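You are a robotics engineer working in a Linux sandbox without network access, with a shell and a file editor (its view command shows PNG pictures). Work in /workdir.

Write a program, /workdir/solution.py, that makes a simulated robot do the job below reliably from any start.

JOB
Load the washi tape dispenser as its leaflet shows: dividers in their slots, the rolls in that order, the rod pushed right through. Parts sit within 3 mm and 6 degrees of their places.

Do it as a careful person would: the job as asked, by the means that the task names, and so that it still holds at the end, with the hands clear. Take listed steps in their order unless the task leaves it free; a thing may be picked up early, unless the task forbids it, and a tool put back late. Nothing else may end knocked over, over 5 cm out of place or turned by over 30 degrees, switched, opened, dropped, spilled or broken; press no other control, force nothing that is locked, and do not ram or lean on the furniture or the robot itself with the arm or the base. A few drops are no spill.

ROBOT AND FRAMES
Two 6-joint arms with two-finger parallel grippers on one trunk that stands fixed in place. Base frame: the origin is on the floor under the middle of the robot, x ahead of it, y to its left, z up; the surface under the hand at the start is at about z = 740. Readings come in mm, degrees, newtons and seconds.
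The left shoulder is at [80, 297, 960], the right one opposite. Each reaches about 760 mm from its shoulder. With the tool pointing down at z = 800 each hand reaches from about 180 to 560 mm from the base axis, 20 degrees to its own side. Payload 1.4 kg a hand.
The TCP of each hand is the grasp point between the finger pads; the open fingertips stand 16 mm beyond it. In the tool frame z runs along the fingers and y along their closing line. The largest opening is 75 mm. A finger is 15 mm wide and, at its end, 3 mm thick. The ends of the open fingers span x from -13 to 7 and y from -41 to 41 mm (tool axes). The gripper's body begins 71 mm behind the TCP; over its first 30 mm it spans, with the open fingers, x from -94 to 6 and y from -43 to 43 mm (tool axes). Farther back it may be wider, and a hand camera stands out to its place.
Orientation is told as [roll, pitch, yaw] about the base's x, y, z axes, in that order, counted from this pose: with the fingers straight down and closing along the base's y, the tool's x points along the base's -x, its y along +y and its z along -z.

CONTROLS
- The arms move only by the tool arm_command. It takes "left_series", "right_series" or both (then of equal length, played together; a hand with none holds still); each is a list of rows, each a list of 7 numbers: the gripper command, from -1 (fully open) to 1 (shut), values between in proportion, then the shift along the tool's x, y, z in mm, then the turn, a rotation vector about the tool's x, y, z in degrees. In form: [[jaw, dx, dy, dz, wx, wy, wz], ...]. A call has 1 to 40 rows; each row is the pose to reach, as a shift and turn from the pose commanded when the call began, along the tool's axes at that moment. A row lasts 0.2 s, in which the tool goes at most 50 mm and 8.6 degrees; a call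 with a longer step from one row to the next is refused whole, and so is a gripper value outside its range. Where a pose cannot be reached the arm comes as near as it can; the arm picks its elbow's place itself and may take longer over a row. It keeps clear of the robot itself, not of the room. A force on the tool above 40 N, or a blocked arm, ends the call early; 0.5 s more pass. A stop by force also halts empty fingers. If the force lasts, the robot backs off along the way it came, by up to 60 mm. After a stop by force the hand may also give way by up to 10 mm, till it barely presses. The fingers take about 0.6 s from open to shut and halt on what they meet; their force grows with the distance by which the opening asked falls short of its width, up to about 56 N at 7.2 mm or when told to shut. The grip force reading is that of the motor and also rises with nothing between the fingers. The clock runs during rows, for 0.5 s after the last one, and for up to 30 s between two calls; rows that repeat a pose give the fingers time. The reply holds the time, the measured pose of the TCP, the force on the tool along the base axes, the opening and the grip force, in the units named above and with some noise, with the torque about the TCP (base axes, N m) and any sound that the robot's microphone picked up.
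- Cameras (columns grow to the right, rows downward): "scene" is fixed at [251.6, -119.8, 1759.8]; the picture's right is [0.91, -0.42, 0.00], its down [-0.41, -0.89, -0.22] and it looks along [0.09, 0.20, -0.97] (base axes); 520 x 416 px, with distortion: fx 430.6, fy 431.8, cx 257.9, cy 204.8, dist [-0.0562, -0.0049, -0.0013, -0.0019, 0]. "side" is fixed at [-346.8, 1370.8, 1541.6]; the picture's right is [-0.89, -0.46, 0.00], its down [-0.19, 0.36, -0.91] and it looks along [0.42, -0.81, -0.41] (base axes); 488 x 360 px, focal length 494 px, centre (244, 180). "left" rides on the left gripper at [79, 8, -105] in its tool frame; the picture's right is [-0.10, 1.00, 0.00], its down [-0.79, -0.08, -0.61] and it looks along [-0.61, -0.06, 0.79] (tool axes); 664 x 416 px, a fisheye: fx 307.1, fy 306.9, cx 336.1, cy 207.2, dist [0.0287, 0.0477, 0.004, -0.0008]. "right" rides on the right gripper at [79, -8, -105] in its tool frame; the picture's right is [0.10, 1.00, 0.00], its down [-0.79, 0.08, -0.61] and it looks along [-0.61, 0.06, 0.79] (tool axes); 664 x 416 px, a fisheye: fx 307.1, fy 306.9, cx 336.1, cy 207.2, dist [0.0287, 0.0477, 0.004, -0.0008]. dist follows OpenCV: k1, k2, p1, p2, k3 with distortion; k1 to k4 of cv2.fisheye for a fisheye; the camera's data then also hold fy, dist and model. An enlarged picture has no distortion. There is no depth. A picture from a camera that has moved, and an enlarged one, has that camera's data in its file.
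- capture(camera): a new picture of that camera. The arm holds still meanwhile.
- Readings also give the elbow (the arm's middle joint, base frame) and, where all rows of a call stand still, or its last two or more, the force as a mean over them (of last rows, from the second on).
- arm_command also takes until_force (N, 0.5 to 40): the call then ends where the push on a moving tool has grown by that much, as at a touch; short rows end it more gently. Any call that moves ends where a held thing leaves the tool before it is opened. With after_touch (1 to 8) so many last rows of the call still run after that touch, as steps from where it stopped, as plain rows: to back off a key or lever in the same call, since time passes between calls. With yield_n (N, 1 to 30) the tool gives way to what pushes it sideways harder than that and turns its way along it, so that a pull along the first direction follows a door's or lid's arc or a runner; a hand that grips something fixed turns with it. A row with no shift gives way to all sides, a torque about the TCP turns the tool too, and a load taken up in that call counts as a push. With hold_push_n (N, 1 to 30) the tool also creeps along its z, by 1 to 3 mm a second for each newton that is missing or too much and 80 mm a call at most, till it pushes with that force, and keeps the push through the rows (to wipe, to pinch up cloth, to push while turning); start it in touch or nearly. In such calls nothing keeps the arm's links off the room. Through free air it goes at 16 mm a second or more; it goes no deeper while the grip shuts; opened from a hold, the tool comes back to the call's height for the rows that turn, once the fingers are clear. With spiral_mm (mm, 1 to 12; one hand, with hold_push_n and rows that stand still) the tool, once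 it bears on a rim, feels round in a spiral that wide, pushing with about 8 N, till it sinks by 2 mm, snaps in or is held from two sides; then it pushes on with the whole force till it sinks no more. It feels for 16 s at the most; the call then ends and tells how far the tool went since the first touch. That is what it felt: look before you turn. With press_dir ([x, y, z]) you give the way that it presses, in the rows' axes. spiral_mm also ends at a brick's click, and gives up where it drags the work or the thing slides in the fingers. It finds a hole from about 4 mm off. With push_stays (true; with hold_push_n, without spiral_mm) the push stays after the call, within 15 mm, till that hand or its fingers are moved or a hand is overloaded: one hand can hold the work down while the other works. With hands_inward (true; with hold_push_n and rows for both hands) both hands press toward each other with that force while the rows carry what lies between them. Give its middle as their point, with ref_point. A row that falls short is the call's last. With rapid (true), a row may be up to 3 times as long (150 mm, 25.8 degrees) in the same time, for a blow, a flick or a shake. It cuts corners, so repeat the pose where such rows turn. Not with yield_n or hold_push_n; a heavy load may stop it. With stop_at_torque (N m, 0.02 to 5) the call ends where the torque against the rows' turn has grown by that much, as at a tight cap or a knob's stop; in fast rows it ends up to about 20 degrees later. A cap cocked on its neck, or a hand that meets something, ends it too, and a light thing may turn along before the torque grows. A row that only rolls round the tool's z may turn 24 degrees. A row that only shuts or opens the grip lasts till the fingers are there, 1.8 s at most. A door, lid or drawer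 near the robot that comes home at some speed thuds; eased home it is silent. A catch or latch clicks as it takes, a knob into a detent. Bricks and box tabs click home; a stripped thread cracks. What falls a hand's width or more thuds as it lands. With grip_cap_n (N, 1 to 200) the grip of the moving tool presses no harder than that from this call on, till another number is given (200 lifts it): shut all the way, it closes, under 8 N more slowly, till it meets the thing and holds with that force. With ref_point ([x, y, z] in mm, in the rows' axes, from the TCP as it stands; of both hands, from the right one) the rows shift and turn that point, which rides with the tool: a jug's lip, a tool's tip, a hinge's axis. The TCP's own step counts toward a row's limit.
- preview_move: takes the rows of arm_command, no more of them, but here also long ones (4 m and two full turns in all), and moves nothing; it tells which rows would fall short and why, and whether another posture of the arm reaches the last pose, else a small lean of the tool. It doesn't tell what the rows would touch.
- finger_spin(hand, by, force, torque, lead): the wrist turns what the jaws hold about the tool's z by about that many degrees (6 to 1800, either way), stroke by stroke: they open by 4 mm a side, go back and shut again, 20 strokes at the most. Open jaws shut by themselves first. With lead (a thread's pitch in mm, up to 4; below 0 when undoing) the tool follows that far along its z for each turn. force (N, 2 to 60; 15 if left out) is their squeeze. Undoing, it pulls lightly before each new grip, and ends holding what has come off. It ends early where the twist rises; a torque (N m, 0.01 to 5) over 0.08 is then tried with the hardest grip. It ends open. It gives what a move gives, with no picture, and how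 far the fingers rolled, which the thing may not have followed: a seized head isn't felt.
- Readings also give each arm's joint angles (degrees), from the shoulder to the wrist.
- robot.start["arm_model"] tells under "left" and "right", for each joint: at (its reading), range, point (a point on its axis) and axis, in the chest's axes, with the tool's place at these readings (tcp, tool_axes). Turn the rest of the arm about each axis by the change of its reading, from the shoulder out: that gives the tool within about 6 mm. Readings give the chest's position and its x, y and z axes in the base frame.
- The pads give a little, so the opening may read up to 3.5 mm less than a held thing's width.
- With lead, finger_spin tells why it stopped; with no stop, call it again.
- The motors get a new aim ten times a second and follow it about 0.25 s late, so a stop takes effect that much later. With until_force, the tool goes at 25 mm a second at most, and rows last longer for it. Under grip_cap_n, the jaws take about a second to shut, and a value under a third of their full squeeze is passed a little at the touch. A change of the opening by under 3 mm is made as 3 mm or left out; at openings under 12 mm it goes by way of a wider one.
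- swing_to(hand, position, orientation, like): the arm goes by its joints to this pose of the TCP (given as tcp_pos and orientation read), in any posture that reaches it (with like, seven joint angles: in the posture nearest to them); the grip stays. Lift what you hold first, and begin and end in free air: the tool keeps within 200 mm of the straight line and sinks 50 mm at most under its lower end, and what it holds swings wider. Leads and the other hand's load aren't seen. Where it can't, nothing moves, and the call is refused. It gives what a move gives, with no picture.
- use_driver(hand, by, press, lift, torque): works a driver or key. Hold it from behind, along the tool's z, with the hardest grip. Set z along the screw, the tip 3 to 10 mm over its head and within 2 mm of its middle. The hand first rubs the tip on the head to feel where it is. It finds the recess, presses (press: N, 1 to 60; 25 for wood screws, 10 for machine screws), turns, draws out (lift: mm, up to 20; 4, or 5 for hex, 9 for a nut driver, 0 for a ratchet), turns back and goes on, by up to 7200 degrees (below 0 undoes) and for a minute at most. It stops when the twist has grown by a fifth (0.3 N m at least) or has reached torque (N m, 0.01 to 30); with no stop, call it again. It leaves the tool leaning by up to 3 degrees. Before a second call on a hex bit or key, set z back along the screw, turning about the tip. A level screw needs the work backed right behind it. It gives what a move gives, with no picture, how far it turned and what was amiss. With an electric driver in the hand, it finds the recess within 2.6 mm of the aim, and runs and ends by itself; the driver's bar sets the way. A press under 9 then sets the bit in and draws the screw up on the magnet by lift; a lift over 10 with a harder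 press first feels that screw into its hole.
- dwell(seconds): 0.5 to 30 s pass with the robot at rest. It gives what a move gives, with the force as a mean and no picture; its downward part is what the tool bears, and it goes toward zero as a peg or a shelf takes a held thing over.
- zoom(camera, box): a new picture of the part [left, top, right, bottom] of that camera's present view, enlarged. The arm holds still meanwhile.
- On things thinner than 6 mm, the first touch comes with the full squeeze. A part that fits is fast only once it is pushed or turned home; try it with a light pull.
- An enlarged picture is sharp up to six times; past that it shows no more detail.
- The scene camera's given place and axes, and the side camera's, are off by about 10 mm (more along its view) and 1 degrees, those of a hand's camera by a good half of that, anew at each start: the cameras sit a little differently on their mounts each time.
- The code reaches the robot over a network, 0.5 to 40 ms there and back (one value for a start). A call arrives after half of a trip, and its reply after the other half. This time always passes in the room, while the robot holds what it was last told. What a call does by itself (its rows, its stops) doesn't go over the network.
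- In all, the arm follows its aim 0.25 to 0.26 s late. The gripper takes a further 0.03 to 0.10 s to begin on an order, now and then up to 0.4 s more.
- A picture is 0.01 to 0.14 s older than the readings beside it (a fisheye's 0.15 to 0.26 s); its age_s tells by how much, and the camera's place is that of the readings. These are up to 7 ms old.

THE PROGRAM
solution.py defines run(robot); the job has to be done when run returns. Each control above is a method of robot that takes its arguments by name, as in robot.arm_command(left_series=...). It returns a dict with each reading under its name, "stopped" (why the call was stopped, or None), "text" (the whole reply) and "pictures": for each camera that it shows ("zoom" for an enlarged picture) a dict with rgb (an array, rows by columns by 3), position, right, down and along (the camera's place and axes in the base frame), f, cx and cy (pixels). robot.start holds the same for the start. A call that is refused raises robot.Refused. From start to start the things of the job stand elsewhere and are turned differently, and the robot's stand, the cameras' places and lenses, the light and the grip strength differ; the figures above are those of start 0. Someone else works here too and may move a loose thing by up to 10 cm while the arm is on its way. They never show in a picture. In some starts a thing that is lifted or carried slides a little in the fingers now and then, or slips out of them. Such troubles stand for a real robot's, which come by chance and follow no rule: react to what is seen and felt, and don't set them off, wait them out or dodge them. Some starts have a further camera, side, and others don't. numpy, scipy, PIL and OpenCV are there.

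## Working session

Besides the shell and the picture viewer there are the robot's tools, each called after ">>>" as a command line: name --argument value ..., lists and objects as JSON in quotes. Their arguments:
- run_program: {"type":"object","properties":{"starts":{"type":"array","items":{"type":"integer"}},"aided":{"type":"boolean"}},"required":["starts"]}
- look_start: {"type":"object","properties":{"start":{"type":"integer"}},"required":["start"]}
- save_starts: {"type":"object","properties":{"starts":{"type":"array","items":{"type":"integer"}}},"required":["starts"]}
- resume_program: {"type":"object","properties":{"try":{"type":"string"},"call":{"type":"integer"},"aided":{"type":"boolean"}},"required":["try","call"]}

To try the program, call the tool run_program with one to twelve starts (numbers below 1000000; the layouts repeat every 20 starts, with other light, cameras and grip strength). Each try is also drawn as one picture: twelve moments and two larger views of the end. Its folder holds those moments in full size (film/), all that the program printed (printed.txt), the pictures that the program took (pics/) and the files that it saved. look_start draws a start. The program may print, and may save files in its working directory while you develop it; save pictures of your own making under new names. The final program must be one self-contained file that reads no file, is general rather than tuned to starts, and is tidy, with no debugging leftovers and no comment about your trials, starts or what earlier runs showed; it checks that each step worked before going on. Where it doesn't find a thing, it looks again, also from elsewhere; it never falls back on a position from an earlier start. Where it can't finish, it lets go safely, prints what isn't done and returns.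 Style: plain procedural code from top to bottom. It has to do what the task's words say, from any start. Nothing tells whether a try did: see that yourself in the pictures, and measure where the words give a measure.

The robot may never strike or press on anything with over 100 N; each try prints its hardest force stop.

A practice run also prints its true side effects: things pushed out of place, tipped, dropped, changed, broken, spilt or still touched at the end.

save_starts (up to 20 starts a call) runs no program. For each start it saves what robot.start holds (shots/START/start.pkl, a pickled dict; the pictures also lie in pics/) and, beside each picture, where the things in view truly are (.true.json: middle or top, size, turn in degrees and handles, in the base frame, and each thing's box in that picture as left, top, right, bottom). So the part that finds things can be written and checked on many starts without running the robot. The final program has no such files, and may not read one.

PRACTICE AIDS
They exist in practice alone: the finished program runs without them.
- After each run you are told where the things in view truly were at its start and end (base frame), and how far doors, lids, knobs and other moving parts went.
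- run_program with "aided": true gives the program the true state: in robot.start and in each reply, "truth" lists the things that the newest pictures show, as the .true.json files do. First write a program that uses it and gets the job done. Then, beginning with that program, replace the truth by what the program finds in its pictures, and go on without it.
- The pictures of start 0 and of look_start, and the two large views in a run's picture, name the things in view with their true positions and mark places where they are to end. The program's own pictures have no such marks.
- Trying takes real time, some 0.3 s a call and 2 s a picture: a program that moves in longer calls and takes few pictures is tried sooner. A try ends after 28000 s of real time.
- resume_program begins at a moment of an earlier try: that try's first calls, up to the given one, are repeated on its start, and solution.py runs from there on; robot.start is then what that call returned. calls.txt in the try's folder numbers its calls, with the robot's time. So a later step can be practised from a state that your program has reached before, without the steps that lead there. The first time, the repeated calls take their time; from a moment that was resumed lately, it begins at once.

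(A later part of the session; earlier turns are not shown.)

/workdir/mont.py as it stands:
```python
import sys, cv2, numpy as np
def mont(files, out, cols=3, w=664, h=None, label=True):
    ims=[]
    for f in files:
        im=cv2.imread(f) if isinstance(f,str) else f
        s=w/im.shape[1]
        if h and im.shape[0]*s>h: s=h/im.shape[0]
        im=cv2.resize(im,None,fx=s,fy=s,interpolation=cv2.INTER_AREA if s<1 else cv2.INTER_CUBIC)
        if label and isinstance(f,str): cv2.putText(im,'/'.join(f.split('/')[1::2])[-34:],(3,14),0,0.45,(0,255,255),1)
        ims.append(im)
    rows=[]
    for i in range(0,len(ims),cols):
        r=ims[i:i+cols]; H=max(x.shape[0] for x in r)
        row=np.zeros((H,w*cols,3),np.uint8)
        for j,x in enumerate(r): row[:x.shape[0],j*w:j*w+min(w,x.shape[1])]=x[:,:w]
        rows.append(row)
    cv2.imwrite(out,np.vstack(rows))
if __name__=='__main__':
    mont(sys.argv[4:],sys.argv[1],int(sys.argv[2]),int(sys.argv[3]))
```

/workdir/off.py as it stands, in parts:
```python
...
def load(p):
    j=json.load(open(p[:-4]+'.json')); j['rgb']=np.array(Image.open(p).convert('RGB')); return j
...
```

>>> run_program --starts '[49,50,51,52,53,54,55,56]'

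```text
start 49: the program ran to its end; ended at 471 s after 477 calls; force stops 0; side effects: none; picture: runs/025_start49/film.png
truly, at the start (base frame, mm): wooden divider middle [484.0, -154.0, 772.0], turned -90.0 degrees; wooden divider middle [484.0, -194.0, 772.0], turned -90.0 degrees; wooden divider middle [484.0, -234.0, 772.0], turned -90.0 degrees; pink washi roll middle [454.0, 242.0, 771.0], turned 0.0 degrees; yellow washi roll middle [454.0, 346.0, 771.0], turned 0.0 degrees; green washi roll middle [454.0, 190.0, 771.0], turned 0.0 degrees; blue washi roll middle [454.0, 294.0, 771.0], turned 0.0 degrees; knobbed rod middle [349.0, -191.0, 766.0], turned 1.0 degrees; tape dispenser middle [450.0, 66.0, 776.0], turned -90.0 degrees; tape project board middle [434.0, 46.0, 753.0], turned -90.0 degrees
truly, at the end (base frame, mm): wooden divider middle [472.0, 87.0, 780.0], turned -92.0 degrees; wooden divider middle [471.0, 58.0, 780.0], turned -92.0 degrees; wooden divider middle [470.0, 30.0, 780.0], turned -92.0 degrees; pink washi roll middle [472.0, 102.0, 785.0], turned -2.0 degrees; yellow washi roll middle [471.0, 73.0, 785.0], turned 178.0 degrees; green washi roll middle [471.0, 45.0, 785.0], turned -2.0 degrees; blue washi roll middle [470.0, 15.0, 785.0], turned -2.0 degrees; knobbed rod middle [470.0, 46.0, 785.0], turned 178.0 degrees; tape dispenser middle [457.0, 59.0, 776.0], turned -92.0 degrees; tape project board middle [436.0, 44.0, 753.0], turned -90.0 degrees
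Done: the dispenser holds its dividers, the rolls pink, yellow, green, blue and the rod.

start 50: the program ran to its end; ended at 479 s after 483 calls; force stops 0; side effects: none; picture: runs/025_start50/film.png
truly, at the start (base frame, mm): wooden divider middle [384.0, -254.0, 772.0], turned -90.0 degrees; wooden divider middle [384.0, -294.0, 772.0], turned -90.0 degrees; wooden divider middle [384.0, -334.0, 772.0], turned -90.0 degrees; pink washi roll middle [354.0, 142.0, 771.0], turned 0.0 degrees; yellow washi roll middle [354.0, 246.0, 771.0], turned 0.0 degrees; green washi roll middle [354.0, 90.0, 771.0], turned 0.0 degrees; blue washi roll middle [354.0, 194.0, 771.0], turned 0.0 degrees; knobbed rod middle [249.0, -291.0, 766.0], turned 1.0 degrees; tape dispenser middle [350.0, -34.0, 776.0], turned -90.0 degrees; tape project board middle [334.0, -54.0, 753.0], turned -90.0 degrees; dispenser leaflet middle [659.0, 31.0, 873.0], turned -105.0 degrees
truly, at the end (base frame, mm): wooden divider middle [370.0, -13.0, 780.0], turned -91.0 degrees; wooden divider middle [369.0, -71.0, 780.0], turned -91.0 degrees; wooden divider middle [369.0, -42.0, 780.0], turned -91.0 degrees; pink washi roll middle [370.0, 2.0, 785.0], turned -1.0 degrees; yellow washi roll middle [370.0, -29.0, 785.0], turned -1.0 degrees; green washi roll middle [369.0, -56.0, 785.0], turned -1.0 degrees; blue washi roll middle [368.0, -85.0, 785.0], turned 178.0 degrees; knobbed rod middle [369.0, -55.0, 785.0], turned -2.0 degrees; tape project board middle [335.0, -56.0, 753.0], turned -90.0 degrees; tape dispenser middle [355.0, -42.0, 776.0], turned -91.0 degrees; painting cloth middle [561.0, 457.0, 760.0], its own corners [[543.0, 454.0, 741.0],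 [502.0, 376.0, 747.0], [606.0, 427.0, 741.0], [656.0, 563.0, 758.0]], 29% lying open; dispenser leaflet middle [659.0, 31.0, 873.0], turned -105.0 degrees
Done: the dispenser holds its dividers, the rolls pink, yellow, green, blue and the rod.

start 51: the program ran to its end; ended at 508 s after 524 calls; force stops 1, the hardest at 40 N; side effects: none; picture: runs/025_start51/film.png
truly, at the start (base frame, mm): wooden divider middle [384.0, -154.0, 772.0], turned -90.0 degrees; wooden divider middle [384.0, -194.0, 772.0], turned -90.0 degrees; wooden divider middle [384.0, -234.0, 772.0], turned -90.0 degrees; pink washi roll middle [354.0, 242.0, 771.0], turned 0.0 degrees; yellow washi roll middle [354.0, 346.0, 771.0], turned 0.0 degrees; green washi roll middle [354.0, 190.0, 771.0], turned 0.0 degrees; blue washi roll middle [354.0, 294.0, 771.0], turned 0.0 degrees; knobbed rod middle [249.0, -191.0, 766.0], turned 1.0 degrees; tape project board middle [334.0, 46.0, 753.0], turned -90.0 degrees; tape dispenser middle [350.0, 66.0, 776.0], turned -90.0 degrees; dispenser leaflet middle [627.0, 141.0, 873.0], turned -96.0 degrees
truly, at the end (base frame, mm): wooden divider middle [369.0, 93.0, 780.0], turned -91.0 degrees; wooden divider middle [368.0, 64.0, 780.0], turned -92.0 degrees; wooden divider middle [368.0, 35.0, 780.0], turned -91.0 degrees; pink washi roll middle [369.0, 108.0, 785.0], turned 143.0 degrees; yellow washi roll middle [368.0, 79.0, 785.0], turned 2.0 degrees; green washi roll middle [368.0, 52.0, 785.0], turned -1.0 degrees; blue washi roll middle [367.0, 22.0, 785.0], turned -1.0 degrees; knobbed rod middle [367.0, 52.0, 785.0], turned -1.0 degrees; tape dispenser middle [354.0, 65.0, 776.0], turned -91.0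 degrees; tape project board middle [335.0, 46.0, 753.0], turned -90.0 degrees; dispenser leaflet middle [627.0, 141.0, 873.0], turned -96.0 degrees; painting cloth middle [561.0, 557.0, 760.0], its own corners [[543.0, 554.0, 741.0], [502.0, 476.0, 747.0], [606.0, 527.0, 741.0], [655.0, 663.0, 758.0]], 29% lying open
Done: the dispenser holds its dividers, the rolls pink, yellow, green, blue and the rod.

start 52: the program ran to its end; ended at 492 s after 507 calls; force stops 1, the hardest at 40 N; side effects: none; picture: runs/025_start52/film.png
truly, at the start (base frame, mm): wooden divider middle [484.0, -254.0, 772.0], turned -90.0 degrees; wooden divider middle [484.0, -294.0, 772.0], turned -90.0 degrees; wooden divider middle [484.0, -334.0, 772.0], turned -90.0 degrees; pink washi roll middle [454.0, 142.0, 771.0], turned 0.0 degrees; yellow washi roll middle [454.0, 246.0, 771.0], turned 0.0 degrees; green washi roll middle [454.0, 90.0, 771.0], turned 0.0 degrees; blue washi roll middle [454.0, 194.0, 771.0], turned 0.0 degrees; knobbed rod middle [349.0, -291.0, 766.0], turned 1.0 degrees; painting cloth middle [661.0, 457.0, 760.0], its own corners [[643.0, 454.0, 741.0], [602.0, 376.0, 747.0], [706.0, 427.0, 741.0], [756.0, 563.0, 758.0]], 29% lying open
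truly, at the end (base frame, mm): wooden divider middle [469.0, -36.0, 780.0], turned -91.0 degrees; wooden divider middle [469.0, -7.0, 780.0], turned -91.0 degrees; wooden divider middle [469.0, -65.0, 780.0], turned -91.0 degrees; pink washi roll middle [469.0, 9.0, 785.0], turned 0.0 degrees; yellow washi roll middle [469.0, -22.0, 785.0], turned -1.0 degrees; green washi roll middle [469.0, -48.0, 785.0], turned -1.0 degrees; blue washi roll middle [468.0, -79.0, 785.0], turned -2.0 degrees; knobbed rod middle [468.0, -49.0, 785.0], turned -1.0 degrees; tape project board middle [435.0, -54.0, 753.0], turned -90.0 degrees; tape dispenser middle [455.0, -36.0, 776.0], turned -91.0 degrees; painting cloth middle [661.0, 457.0, 760.0], its own corners [[643.0, 454.0, 741.0], [602.0, 376.0, 747.0], [706.0, 427.0, 741.0], [756.0, 563.0, 758.0]], 29% lying open
Done: the dispenser holds its dividers, the rolls pink, yellow, green, blue and the rod.

start 53: the program ran to its end; ended at 523 s after 534 calls; force stops 0; side effects: none; picture: runs/025_start53/film.png
truly, at the start (base frame, mm): wooden divider middle [534.0, -204.0, 772.0], turned -90.0 degrees; wooden divider middle [534.0, -244.0, 772.0], turned -90.0 degrees; wooden divider middle [534.0, -284.0, 772.0], turned -90.0 degrees; pink washi roll middle [504.0, 192.0, 771.0], turned 0.0 degrees; yellow washi roll middle [504.0, 296.0, 771.0], turned 0.0 degrees; green washi roll middle [504.0, 140.0, 771.0], turned 0.0 degrees; blue washi roll middle [504.0, 244.0, 771.0], turned 0.0 degrees; knobbed rod middle [399.0, -241.0, 766.0], turned 1.0 degrees; tape project board middle [484.0, -4.0, 753.0], turned -90.0 degrees; tape dispenser middle [500.0, 16.0, 776.0], turned -90.0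 degrees
truly, at the end (base frame, mm): wooden divider middle [521.0, 8.0, 780.0], turned -92.0 degrees; wooden divider middle [522.0, 36.0, 780.0], turned -92.0 degrees; wooden divider middle [520.0, -21.0, 780.0], turned -92.0 degrees; pink washi roll middle [523.0, 51.0, 785.0], turned -3.0 degrees; yellow washi roll middle [522.0, 22.0, 785.0], turned 177.0 degrees; green washi roll middle [520.0, -7.0, 785.0], turned -2.0 degrees; blue washi roll middle [519.0, -35.0, 785.0], turned 178.0 degrees; knobbed rod middle [520.0, -5.0, 785.0], turned 178.0 degrees; tape dispenser middle [507.0, 8.0, 776.0], turned -92.0 degrees; tape project board middle [486.0, -6.0, 753.0], turned -90.0 degrees
Done: the dispenser holds its dividers, the rolls pink, yellow, green, blue and the rod.

start 54: the program ran to its end; ended at 669 s after 656 calls; force stops 0; side effects: none; picture: runs/025_start54/film.png
truly, at the start (base frame, mm): wooden divider middle [484.0, -154.0, 772.0], turned -90.0 degrees; wooden divider middle [484.0, -194.0, 772.0], turned -90.0 degrees; wooden divider middle [484.0, -234.0, 772.0], turned -90.0 degrees; pink washi roll middle [454.0, 242.0, 771.0], turned 0.0 degrees; yellow washi roll middle [454.0, 346.0, 771.0], turned 0.0 degrees; green washi roll middle [454.0, 190.0, 771.0], turned 0.0 degrees; blue washi roll middle [454.0, 294.0, 771.0], turned 0.0 degrees; knobbed rod middle [349.0, -191.0, 766.0], turned 1.0 degrees
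truly, at the end (base frame, mm): wooden divider middle [473.0, 87.0, 780.0], turned -88.0 degrees; wooden divider middle [473.0, 58.0, 780.0], turned -89.0 degrees; wooden divider middle [474.0, 30.0, 780.0], turned -88.0 degrees; pink washi roll middle [472.0, 103.0, 785.0], turned 2.0 degrees; yellow washi roll middle [473.0, 72.0, 785.0], turned 2.0 degrees; green washi roll middle [473.0, 44.0, 785.0], turned -178.0 degrees; blue washi roll middle [474.0, 15.0, 785.0], turned 1.0 degrees; knobbed rod middle [473.0, 46.0, 785.0], turned 1.0 degrees; tape dispenser middle [459.0, 58.0, 776.0], turned -88.0 degrees; tape project board middle [436.0, 44.0, 753.0], turned -90.0 degrees; dispenser leaflet middle [731.0, 152.0, 873.0], turned -94.0 degrees
Setting the green roll failed: the green roll is not where it was.
Setting the green roll failed: the green roll is not where it was.
Done: the dispenser holds its dividers, the rolls pink, yellow, green, blue and the rod.

start 55: the program ran to its end; ended at 505 s after 502 calls; force stops 0; side effects: none; picture: runs/025_start55/film.png
truly, at the start (base frame, mm): wooden divider middle [384.0, -154.0, 772.0], turned -90.0 degrees; wooden divider middle [384.0, -194.0, 772.0], turned -90.0 degrees; wooden divider middle [384.0, -234.0, 772.0], turned -90.0 degrees; pink washi roll middle [354.0, 242.0, 771.0], turned 0.0 degrees; yellow washi roll middle [354.0, 346.0, 771.0], turned 0.0 degrees; green washi roll middle [354.0, 190.0, 771.0], turned 0.0 degrees; blue washi roll middle [354.0, 294.0, 771.0], turned 0.0 degrees; knobbed rod middle [249.0, -191.0, 766.0], turned 1.0 degrees; tape dispenser middle [350.0, 66.0, 776.0], turned -90.0 degrees; tape project board middle [334.0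, 46.0, 753.0], turned -90.0 degrees; dispenser leaflet middle [648.0, 142.0, 873.0], turned -85.0 degrees
truly, at the end (base frame, mm): wooden divider middle [372.0, 88.0, 780.0], turned -92.0 degrees; wooden divider middle [371.0, 30.0, 780.0], turned -92.0 degrees; wooden divider middle [372.0, 58.0, 780.0], turned -92.0 degrees; pink washi roll middle [372.0, 101.0, 785.0], turned 178.0 degrees; yellow washi roll middle [372.0, 72.0, 785.0], turned -2.0 degrees; green washi roll middle [371.0, 44.0, 785.0], turned 178.0 degrees; blue washi roll middle [370.0, 15.0, 785.0], turned 177.0 degrees; knobbed rod middle [371.0, 46.0, 785.0], turned -2.0 degrees; tape dispenser middle [358.0, 59.0, 776.0], turned -92.0 degrees; tape project board middle [336.0, 44.0, 753.0], turned -90.0 degrees; dispenser leaflet middle [648.0, 142.0, 873.0], turned -85.0 degrees; painting cloth middle [561.0, 557.0, 760.0], its own corners [[543.0, 554.0, 741.0], [502.0, 476.0, 747.0], [606.0, 527.0, 741.0], [655.0, 663.0, 758.0]], 29% lying open
Done: the dispenser holds its dividers, the rolls pink, yellow, green, blue and the rod.

start 56: the program ran to its end; ended at 295 s after 281 calls; force stops 0; side effects: pressed on leaflet ledge low with the arm or base; picture: runs/025_start56/film.png
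truly, at the start (base frame, mm): wooden divider middle [384.0, -104.0, 772.0], turned -90.0 degrees; wooden divider middle [384.0, -144.0, 772.0], turned -90.0 degrees; wooden divider middle [384.0, -184.0, 772.0], turned -90.0 degrees; pink washi roll middle [354.0, 292.0, 771.0], turned 0.0 degrees; yellow washi roll middle [354.0, 396.0, 771.0], turned 0.0 degrees; green washi roll middle [354.0, 240.0, 771.0], turned 0.0 degrees; blue washi roll middle [354.0, 344.0, 771.0], turned 0.0 degrees; knobbed rod middle [249.0, -141.0, 766.0], turned 1.0 degrees; tape dispenser middle [350.0, 116.0, 776.0], turned -90.0 degrees; tape project board middle [334.0, 96.0, 753.0], turned -90.0 degrees; dispenser leaflet middle [644.0, 177.0, 873.0], turned -76.0 degrees; painting cloth middle [561.0, 607.0, 760.0], its own corners [[543.0, 604.0, 741.0], [502.0, 526.0, 747.0], [606.0, 577.0, 741.0], [656.0, 713.0, 758.0]], 29% lying open
truly, at the end (base frame, mm): wooden divider middle [361.0, 93.0, 780.0], turned -92.0 degrees; wooden divider middle [362.0, 122.0, 780.0], turned -92.0 degrees; wooden divider middle [362.0, 152.0, 780.0], turned -92.0 degrees; pink washi roll middle [272.0, 237.0, 758.0], turned -162.0 degrees; yellow washi roll middle [354.0, 396.0, 771.0], turned 0.0 degrees; green washi roll middle [354.0, 240.0, 771.0], turned 0.0 degrees; blue washi roll middle [354.0, 344.0, 771.0], turned 0.0 degrees; knobbed rod middle [249.0, -141.0, 766.0], turned 1.0 degrees; tape dispenser middle [348.0, 122.0, 776.0], turned -92.0 degrees; tape project board middle [334.0, 96.0, 753.0], turned -90.0 degrees; dispenser leaflet middle [644.0, 177.0, 873.0], turned -76.0 degrees
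Setting the pink roll failed: the pink roll is not to be seen in the fingers.
Setting the pink roll failed: the pink roll is not to be seen in the fingers.
Setting the pink roll failed: the pink roll is not to be seen in the fingers.
Setting the pink roll failed: the pink roll is not to be seen in the fingers.
Setting the pink roll failed: the pink roll is not to be seen in the fingers.
Stopped, as the pink roll could not be set. Not done: the rolls, the rod.
The right hand could not get clear: stopped in row 10 (right hand): the arm was blocked (forearm on something outside); the commanded pose is now the measured one.
```

```bash
cd /workdir; ./lg 56 | sed -n '/checkpoint div/,$p' | sed 's/ q \[.*//' | cut -c1-190 | head -50; ./lg 56 | tail -4 | cut -c1-250
```

```text
checkpoint div 183
 watch right 0.72 [2.7 -0. 3.4 0.7 0.2 0.] err [13.8 1.8 4.8 1. -5.1 4.]
 watch left 0.71 [0.2 2.7 1.2 0.6 1.4 -0.4] err [1.6 -8.7 1.2 -3.5 1.9 3.6]
squared [362.8 113.3 748. 0. 0. 1.6] [-0.5 0.1 -0.1 0.7 -1.1 1. 0.3 0.1 0.2 -0.3 0.2 0.2] [0.3 -0.6 -0. -0.7 0. -1.4 -0.6 -0.4 -0.1 0.2 -0.4 0.2]
spot pink roll left 26.84 0.72 [-10.15 175.45 23.81 0.02 -0. -0.05]
rooms [30. 24. 19. 14. 9. 41. 39.]
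 watch right 0.71 [0.5 -0.7 0.2 -0. 0.1 -0.] err [6.8 1.4 5.1 1. -5. 4.]
loose pink roll 0.79 [1.2 -4.55 0.72 -0.84 0. 0.17] 85
loose pink roll 0.65 [-0.5 1.17 0.43 0.4 0. 0.62] 86
loose pink roll 0.58 [-0.3 0.28 -0.14 0.32 0. 0.4] 87
loose pink roll 0.69 [0.56 -0.66 0.2 -0.86 -0. -1.07] 88
loose pink roll 0.60 [-0.14 1.95 0.24 0.69 0. 1.13] 89
closed 19.8 15.9 183.70
 watch left 0.75 [4. 5.4 -2.7 1.6 0.3 -0.1] err [-3.3 2.5 -5.6 -1.5 3.5 1.9]
held pink roll 0.72 [0.74 0.78 0.78] [2.49 48.6 94.44 0.88 -0.19 -0.26] dT [0.1 0.1 0.1 0.1 -0. -0.] dG [-0.4 0.6 -0.7 -0.5 0. 0.] F [0.8 -1. 0.2] 188.50 90
held pink roll 0.71 [0.73 0.76 0.78] [0.58 45.46 84.55 0.14 0.46 -0.17] dT [-0.5 0.9 -0.1 -0.1 -0. -0.1] dG [0. -0. -0.1 0.1 0. -0.1] F [-0.1 0.2 0.2] 191.30 92
held pink roll 0.71 [0.7 0.71 0.8] [-1.49 42.41 83.38 0.06 0.18 -0.14] dT [0.1 -0.3 0.3 0. 0.1 0.] dG [-0.1 0. 0.1 0.1 0. -0.1] F [1.6 -0.7 0.6] 192.80 94
held pink roll 0.71 [0.68 0.72 0.71] [3.19 39.18 78.84 -0.62 -1.45 0.08] dT [-1.1 -0.5 -1. 0. -0.3 0.1] dG [-2.9 0.1 1.1 -0.1 -0. 0.1] F [-1.8 1.5 10.9] 195.00 96
held pink roll 0.69 [0.67 0.33 0.7] [21.28 42.9 76.52 -2.08 -7.05 0.41] dT [-3.7 2. 0.7 -0.5 -0.8 -0.2] dG [-9.7 4.7 14.8 -1.1 -0. -1.2] F [1.4 1.1 11.5] 197.20 98
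held pink roll 0.68 [0.7 0.25 0.64] [23.56 39.1 76.66 -0.11 -4.98 0.88] dT [-4.4 -0.3 -0.3 -0. -0.5 -0.3] dG [6. 1.1 16. 1.4 0. 0.2] F [5.1 2.4 12.9] 199.90 100
held pink roll 0.64 [0.65 0.25 0.3] [-14.22 34.48 36.64 -1.82 3.83 -1.01] dT [2.9 -0.9 -0.1 0.2 0.7 -0.] dG [4.4 -6.9 -10.9 -1.1 0. -0.3] F [4.6 -0.5 9.2] 203.20 102
held pink roll 0.66 [0.65 0.06 0.32] [-14.57 33.71 33.2 9.38 6.7 -4.75] dT [3.1 -6.5 0.3 0.3 0.5 -0.2] dG [13.2 -2.2 -7.7 10.5 0. -3.7] F [1.1 -4.9 -1.9] 205.50 104
TROUBLE the pink roll is not to be seen in the fingers 205.50 231
 watch left 0.68 [-8. -16.2 1.8 -2. -1.6 2.5] err [-7.9 -17.4 3.7 -4.6 1.1 5.4]
 watch right 0.70 [6.6 -4.6 -0. 0.1 -0.1 1.2] err [16.5 -5.4 4.9 1.2 -5.1 5.7]
NOTE dispenser [363.5 120.2 748. 0. 0. -0.7] [-0.3 0.2 -0.2 0.3 -1.2 1. 0.4 0.2 0.2 -0.3 0.2 0.1] [0.3 -0.6 -0. -0.8 0.1 -1.2 -0.6 -0.3 -0.1 0.2 -0.5 0.1]
 watch left 0.77 [3.2 9.7 -2.5 2.5 1.1 -0.4] err [0.3 2.7 -4.9 -1.5 3.5 1.3]
held pink roll 0.71 [0.75 0.44 0.07] [4.22 52.35 96.1 3.62 1.06 -0.12] dT [-0.1 0. 0. 0. 0. -0.] dG [1.1 -0. -0.5 1.5 0. 0.7] F [-1.9 0.9 -0.5] 222.40 106
TROUBLE the pink roll is not to be seen in the fingers 222.40 241
 watch left 0.72 [0.3 -4.9 3.3 -1.1 -1.4 0.7] err [1.8 -8.6 4. -4.6 1.2 3.]
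 watch right 0.72 [0.6 -0.5 0.3 0. 0.2 -0.] err [7.8 2.9 5.3 1.1 -5. 3.3]
squared [363.1 120. 748. 0. 0. -0.7] [-0.3 0.2 -0.2 0.4 -1.2 0.9 0.5 0.2 0.2 -0.4 0.2 0.1] [0.3 -0.6 -0.1 -0.8 0.1 -1.1 -0.6 -0.3 -0.1 0.2 -0.4 0.1]
 watch left 0.75 [3.4 9.5 -2.8 2.5 0.8 -0.2] err [-0.2 2.8 -4.9 -1.4 3.5 1.2]
held pink roll 0.72 [0.74 0.25 0.21] [3.38 49.19 88.99 -1.34 0.71 -2.44] dT [-0.1 0. 0. 0. 0. 0.] dG [2.6 -1.7 -8. -3.5 -0. -1.6] F [-1.9 1.5 0.7] 240.00 108
TROUBLE the pink roll is not to be seen in the fingers 240.00 251
 watch left 0.72 [0.3 -5.3 3.4 -1.1 -1.3 0.8] err [1.5 -9.1 4.2 -4.5 1.1 2.9]
 watch right 0.72 [-0.7 0.5 -0.1 0. -0.1 -0.] err [6.5 3.1 5.7 1.1 -5. 3.3]
squared [363.6 120.3 748. 0. 0. -0.7] [-0.3 0.2 -0.2 0.4 -1.2 0.9 0.5 0.2 0.2 -0.3 0.2 0.1] [0.3 -0.6 -0.1 -0.8 0.1 -1.2 -0.5 -0.3 -0.1 0.1 -0.4 0.1]
 watch left 0.76 [3.2 10.5 -3.7 2.6 1.1 -0.5] err [-0.1 3.3 -5.7 -1.3 3.6 1.]
held pink roll 0.72 [0.75 0.37 0.11] [8. 51.76 93.89 4.82 1.03 -0.1] dT [-0.6 -0.1 -0.3 -0. -0. -0.3] dG [2.5 0.3 -1.1 2.5 0. 0.3] F [0.3 0.2 1.] 257.60 110
TROUBLE the pink roll is not to be seen in the fingers 257.60 261
 watch left 0.71 [0.3 -4.8 3.6 -1.2 -1.3 1.1] err [1.8 -8.4 3.8 -4.6 1.1 3.1]
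 watch right 0.73 [-0.6 0.8 0. 0. -0. 0.1] err [7. 4. 5.6 1.1 -5. 3.6]
squared [363.5 119.6 748. 0. 0. -0.7] [-0.3 0.2 -0.2 0.4 -1.3 0.9 0.5 0.2 0.2 -0.3 0.2 0.1] [0.3 -0.6 -0.1 -0.8 0. -1.2 -0.6 -0.3 -0.1 0.1 -0.4 0.1]
 watch left 0.76 [2.5 10.1 -2.8 2.6 1. -0.2] err [-0.8 2.7 -5.3 -1.5 3.5 1.3]
held pink roll 0.73 [0.76 0.38 0.15] [7.36 53.62 96.11 0.72 0.58 1.28] dT [-1. -0.5 0.2 0. -0. -0.] dG [1.5 -0.3 -0.7 -1.8 -0. 1.6] F [-3.1 1.8 -0.1] 275.20 112
TROUBLE the pink roll is not to be seen in the fingers 275.20 271
NOTE short left 285.40 elbow: [-28.8, 324.9, 1198.9] left hand out of reach, approached as far as the arm can: row 5 (row 5: the arm would meet the robot's body; short by 22.0 mm and 0.0 deg
NOTE short left 287.70 _elbow: [-3.1, 315.0, 1210.0] left hand out of reach, approached as far as the arm can: row 2 (row 2: the arm would meet the robot's body; short by 4.0 mm and 0.0 degr
NOTE short left 289.90 elbow: [-35.8, 321.9, 1196.0] left hand out of reach, approached as far as the arm can: row 2 (row 2: the arm would meet the robot's body; short by 5.0 mm and 0.0 degr
NOTE short left 287.70 _elbow: [-3.1, 315.0, 1210.0] left hand out of reach, approached as far as the arm can: row 2 (row 2: the arm would meet the robot's body; short by 4.0 mm and 0.0 degrees
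NOTE short left 289.90 elbow: [-35.8, 321.9, 1196.0] left hand out of reach, approached as far as the arm can: row 2 (row 2: the arm would meet the robot's body; short by 5.0 mm and 0.0 degrees
NOTE short left 290.70 elbow: [-35.8, 321.9, 1196.0] left hand out of reach, approached as far as the arm can: row 1 (row 1: the arm would meet the robot's body; short by 14.0 mm and 0.0 degree
NOTE right stopped in row 10 (right hand): the arm was blocked (forearm on something outside); the commanded pose is now the measured one 294.70
```

View /workdir/runs/025_start56/film.png

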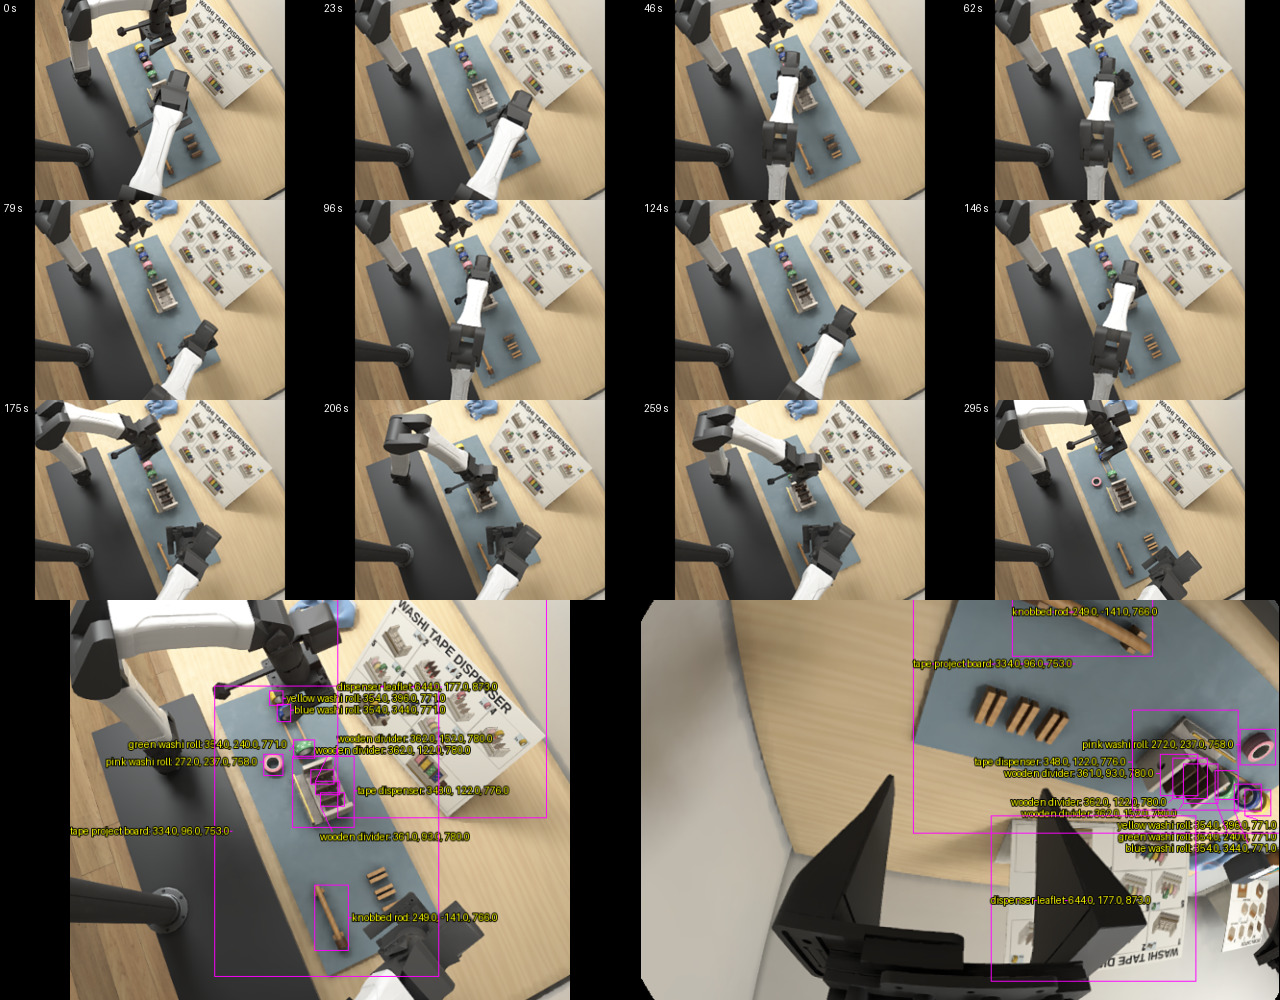

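```bash
cd /workdir/runs/025_start56;  python3 /workdir/mont.py /tmp/m.png 6 300 o096* o098* o100* o102* o104* o106* o097* o099* o101* o103* o105* o107*
```

```text
(no output)
```

View /tmp/m.png

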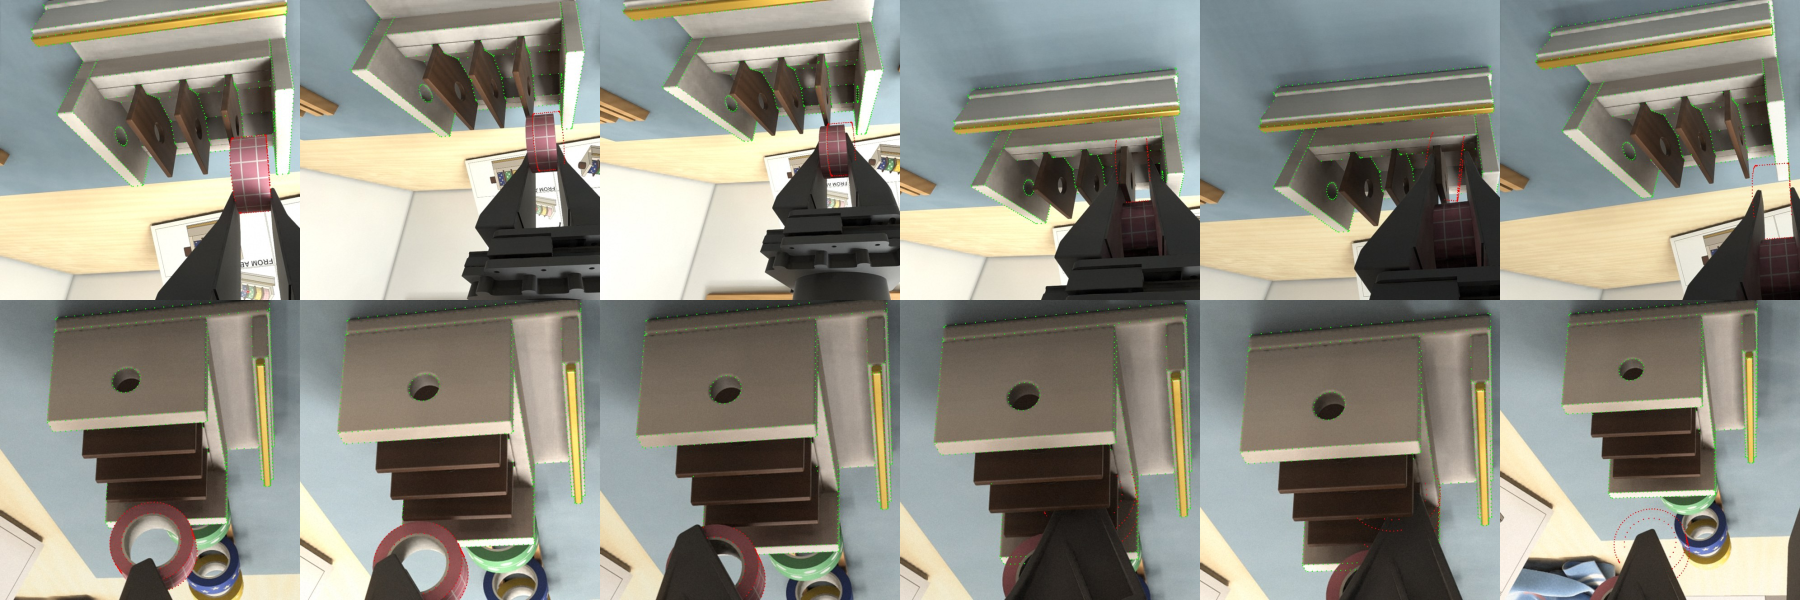

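```bash
cd /workdir/runs/025_start56; tail -14 calls.txt | tr '\n' ';'; ls film; python3 /workdir/mont.py /tmp/m.png 2 800 film/10_*.png film/11_*.png; cd ..; grep -h "NOTE" 025_start5[12]/log.txt | cut -c1-260
```

```text
268 275.2 s arm_command;269 275.2 s zoom;270 276.2 s zoom;271 276.4 s zoom;272 280.5 s arm_command;273 283.9 s arm_command;274 285.4 s arm_command;275 286.7 s arm_command;276 287.7 s arm_command;277 289.0 s arm_command;278 289.9 s arm_command;279 290.7 s arm_command;280 292.2 s arm_command;281 294.7 s arm_command;00_0s.png
01_23s.png
02_46s.png
03_62s.png
04_79s.png
05_96s.png
06_124s.png
07_146s.png
08_175s.png
09_206s.png
10_259s.png
11_295s.png
NOTE dispenser [365.5  70.5 748.    0.    0.    1.4] [ 0.5 -0.   0.1  0.2  0.6 -0.6 -0.1 -0.3 -0.   0.2  0.  -0.2] [ 0.3 -0.4 -0.1 -0.8 -0.1 -0.4 -0.5  0.2 -0.1  0.  -0.4 -0.1]
NOTE order ['pink', 'yellow', 'green', 'blue']
NOTE right stopped in row 1 (left hand): the force on the tool passed its limit at 40 N (the readings are from after the stop); the commanded pose is now the measured one 427.40
NOTE dispenser [470.8 -35.4 748.    0.    0.   -0.7] [-0.2 -0.4 -0.2 -0.7 -0.2  0.3 -0.3 -0.1 -0.  -0.1 -0.3  0.2] [-0.2  0.1 -0.1 -0.1  0.2  1.   0.3  0.2  0.  -0.   0.1 -0.2]
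NOTE order ['pink', 'yellow', 'green', 'blue']
NOTE right stopped in row 1 (left hand): the force on the tool passed its limit at 40 N (the readings are from after the stop); the commanded pose is now the measured one 416.50
```

View /tmp/m.png

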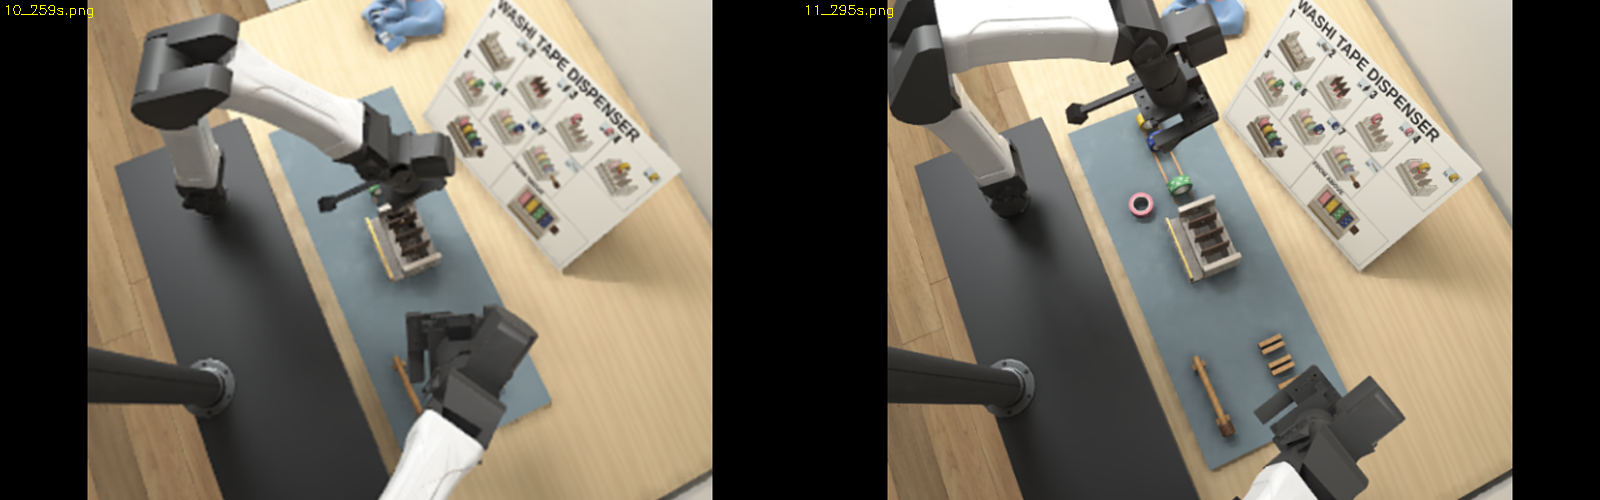

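```bash
cd /workdir; ls runs/025_start56/pics | head -8 | tr '\n' ' '; ls shots/16/pics | tr '\n' ' '; python3 mont.py /tmp/m.png 2 800 runs/025_start56/pics/000_*.png shots/16/pics/*scene.png shots/16/pics/*right.png; grep -h -o '"name": "[^"]*"' shots/*/pics/*.true.json | sort | uniq -c
```

```text
000_left.json 000_left.png 000_right.json 000_right.png 000_scene.json 000_scene.png 000_side.json 000_side.png 000_left.json 000_left.png 000_left.true.json 000_right.json 000_right.png 000_right.true.json 000_scene.json 000_scene.png 000_scene.true.json 000_side.json 000_side.png 000_side.true.json       4 "name": "address label"
     80 "name": "blue washi roll"
     52 "name": "dispenser leaflet"
     80 "name": "green washi roll"
     80 "name": "knobbed rod"
      4 "name": "label feeder"
      4 "name": "painting cloth"
     80 "name": "pink washi roll"
     68 "name": "tape dispenser"
     68 "name": "tape project board"
    240 "name": "wooden divider"
     80 "name": "yellow washi roll"
```

View /tmp/m.png

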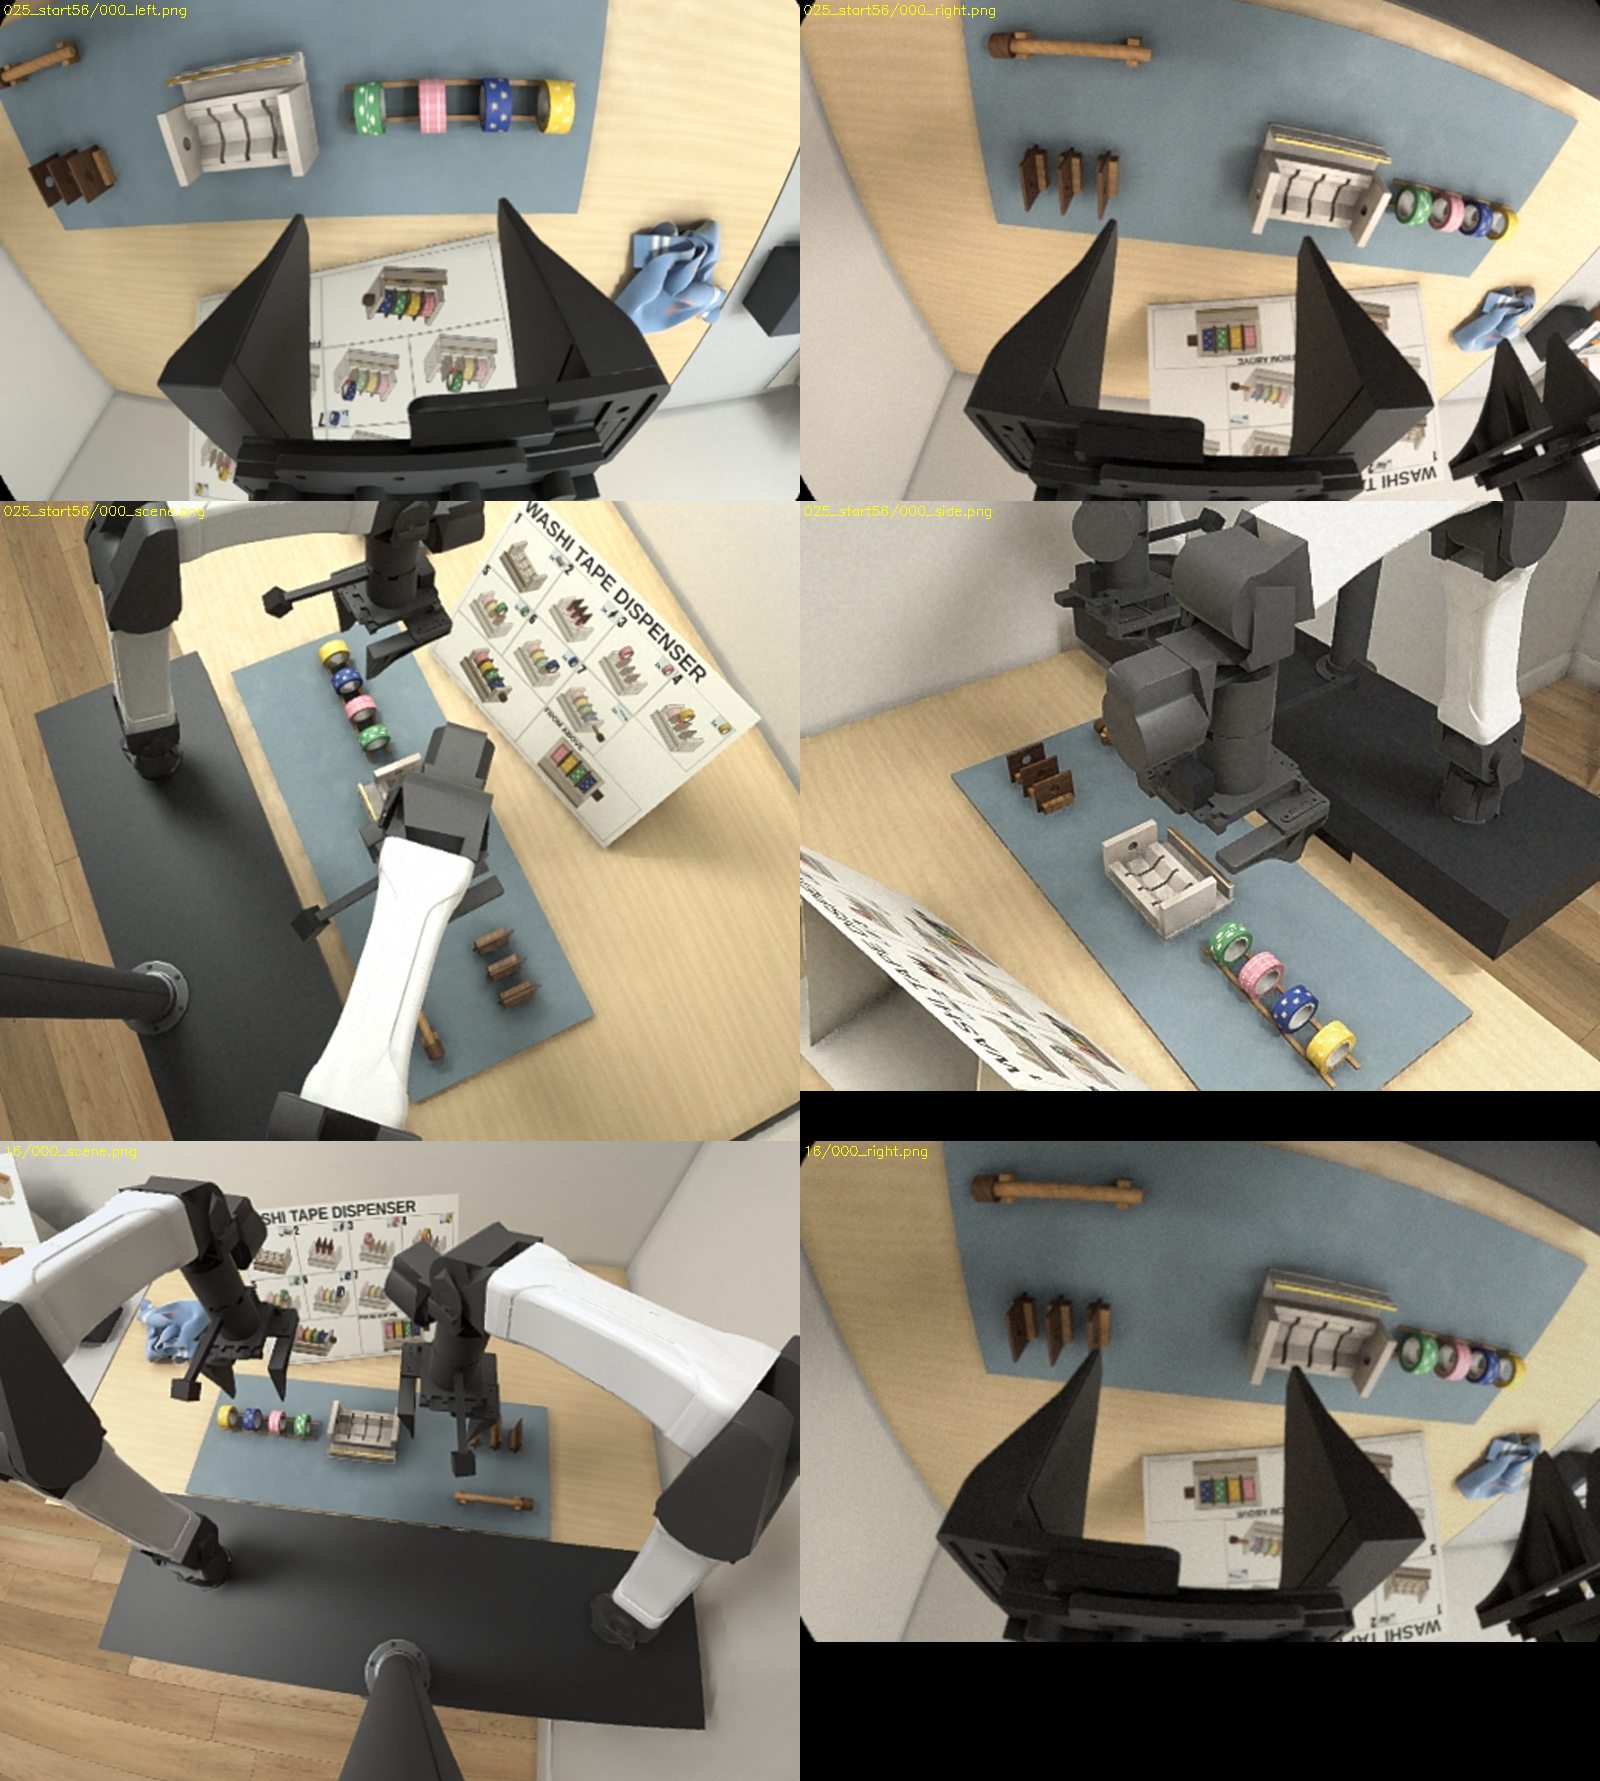

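```bash
cd /workdir; python3 - <<'E'
import glob,json
L=[]
for p in glob.glob('shots/*/pics/000_side.json')+glob.glob('runs/0[12]*/pics/000_side.json'):
    j=json.load(open(p)); L.append((j['along'][1]-j['along'][2],p,j['position'],j['along']))
seen=set(); out=[]
for k,p,pos,al in sorted(L):
    if tuple(pos) in seen: continue
    seen.add(tuple(pos)); out.append(p[:-5]+'.png')
    if len(out)<=6: print(p,pos,al)
open('/tmp/l','w').write(' '.join(out[:6]))
E
python3 mont.py /tmp/m.png 3 520 $(cat /tmp/l)
```

```text
runs/015_start33/pics/000_side.json [-182.8, 1543.6, 1182.9] [0.3937, -0.9025, -0.1747]
shots/19/pics/000_side.json [4.5, 1162.1, 1224.8] [0.3208, -0.9127, -0.253]
shots/5/pics/000_side.json [21.8, 834.5, 1057.5] [0.4779, -0.856, -0.197]
runs/019_start46/pics/000_side.json [99.5, 763.6, 1059.2] [0.3547, -0.9007, -0.2509]
runs/010_start1/pics/000_side.json [-211.0, 993.8, 1128.2] [0.4892, -0.8452, -0.2152]
shots/6/pics/000_side.json [124.3, 764.5, 1098.5] [0.3172, -0.9, -0.299]
```

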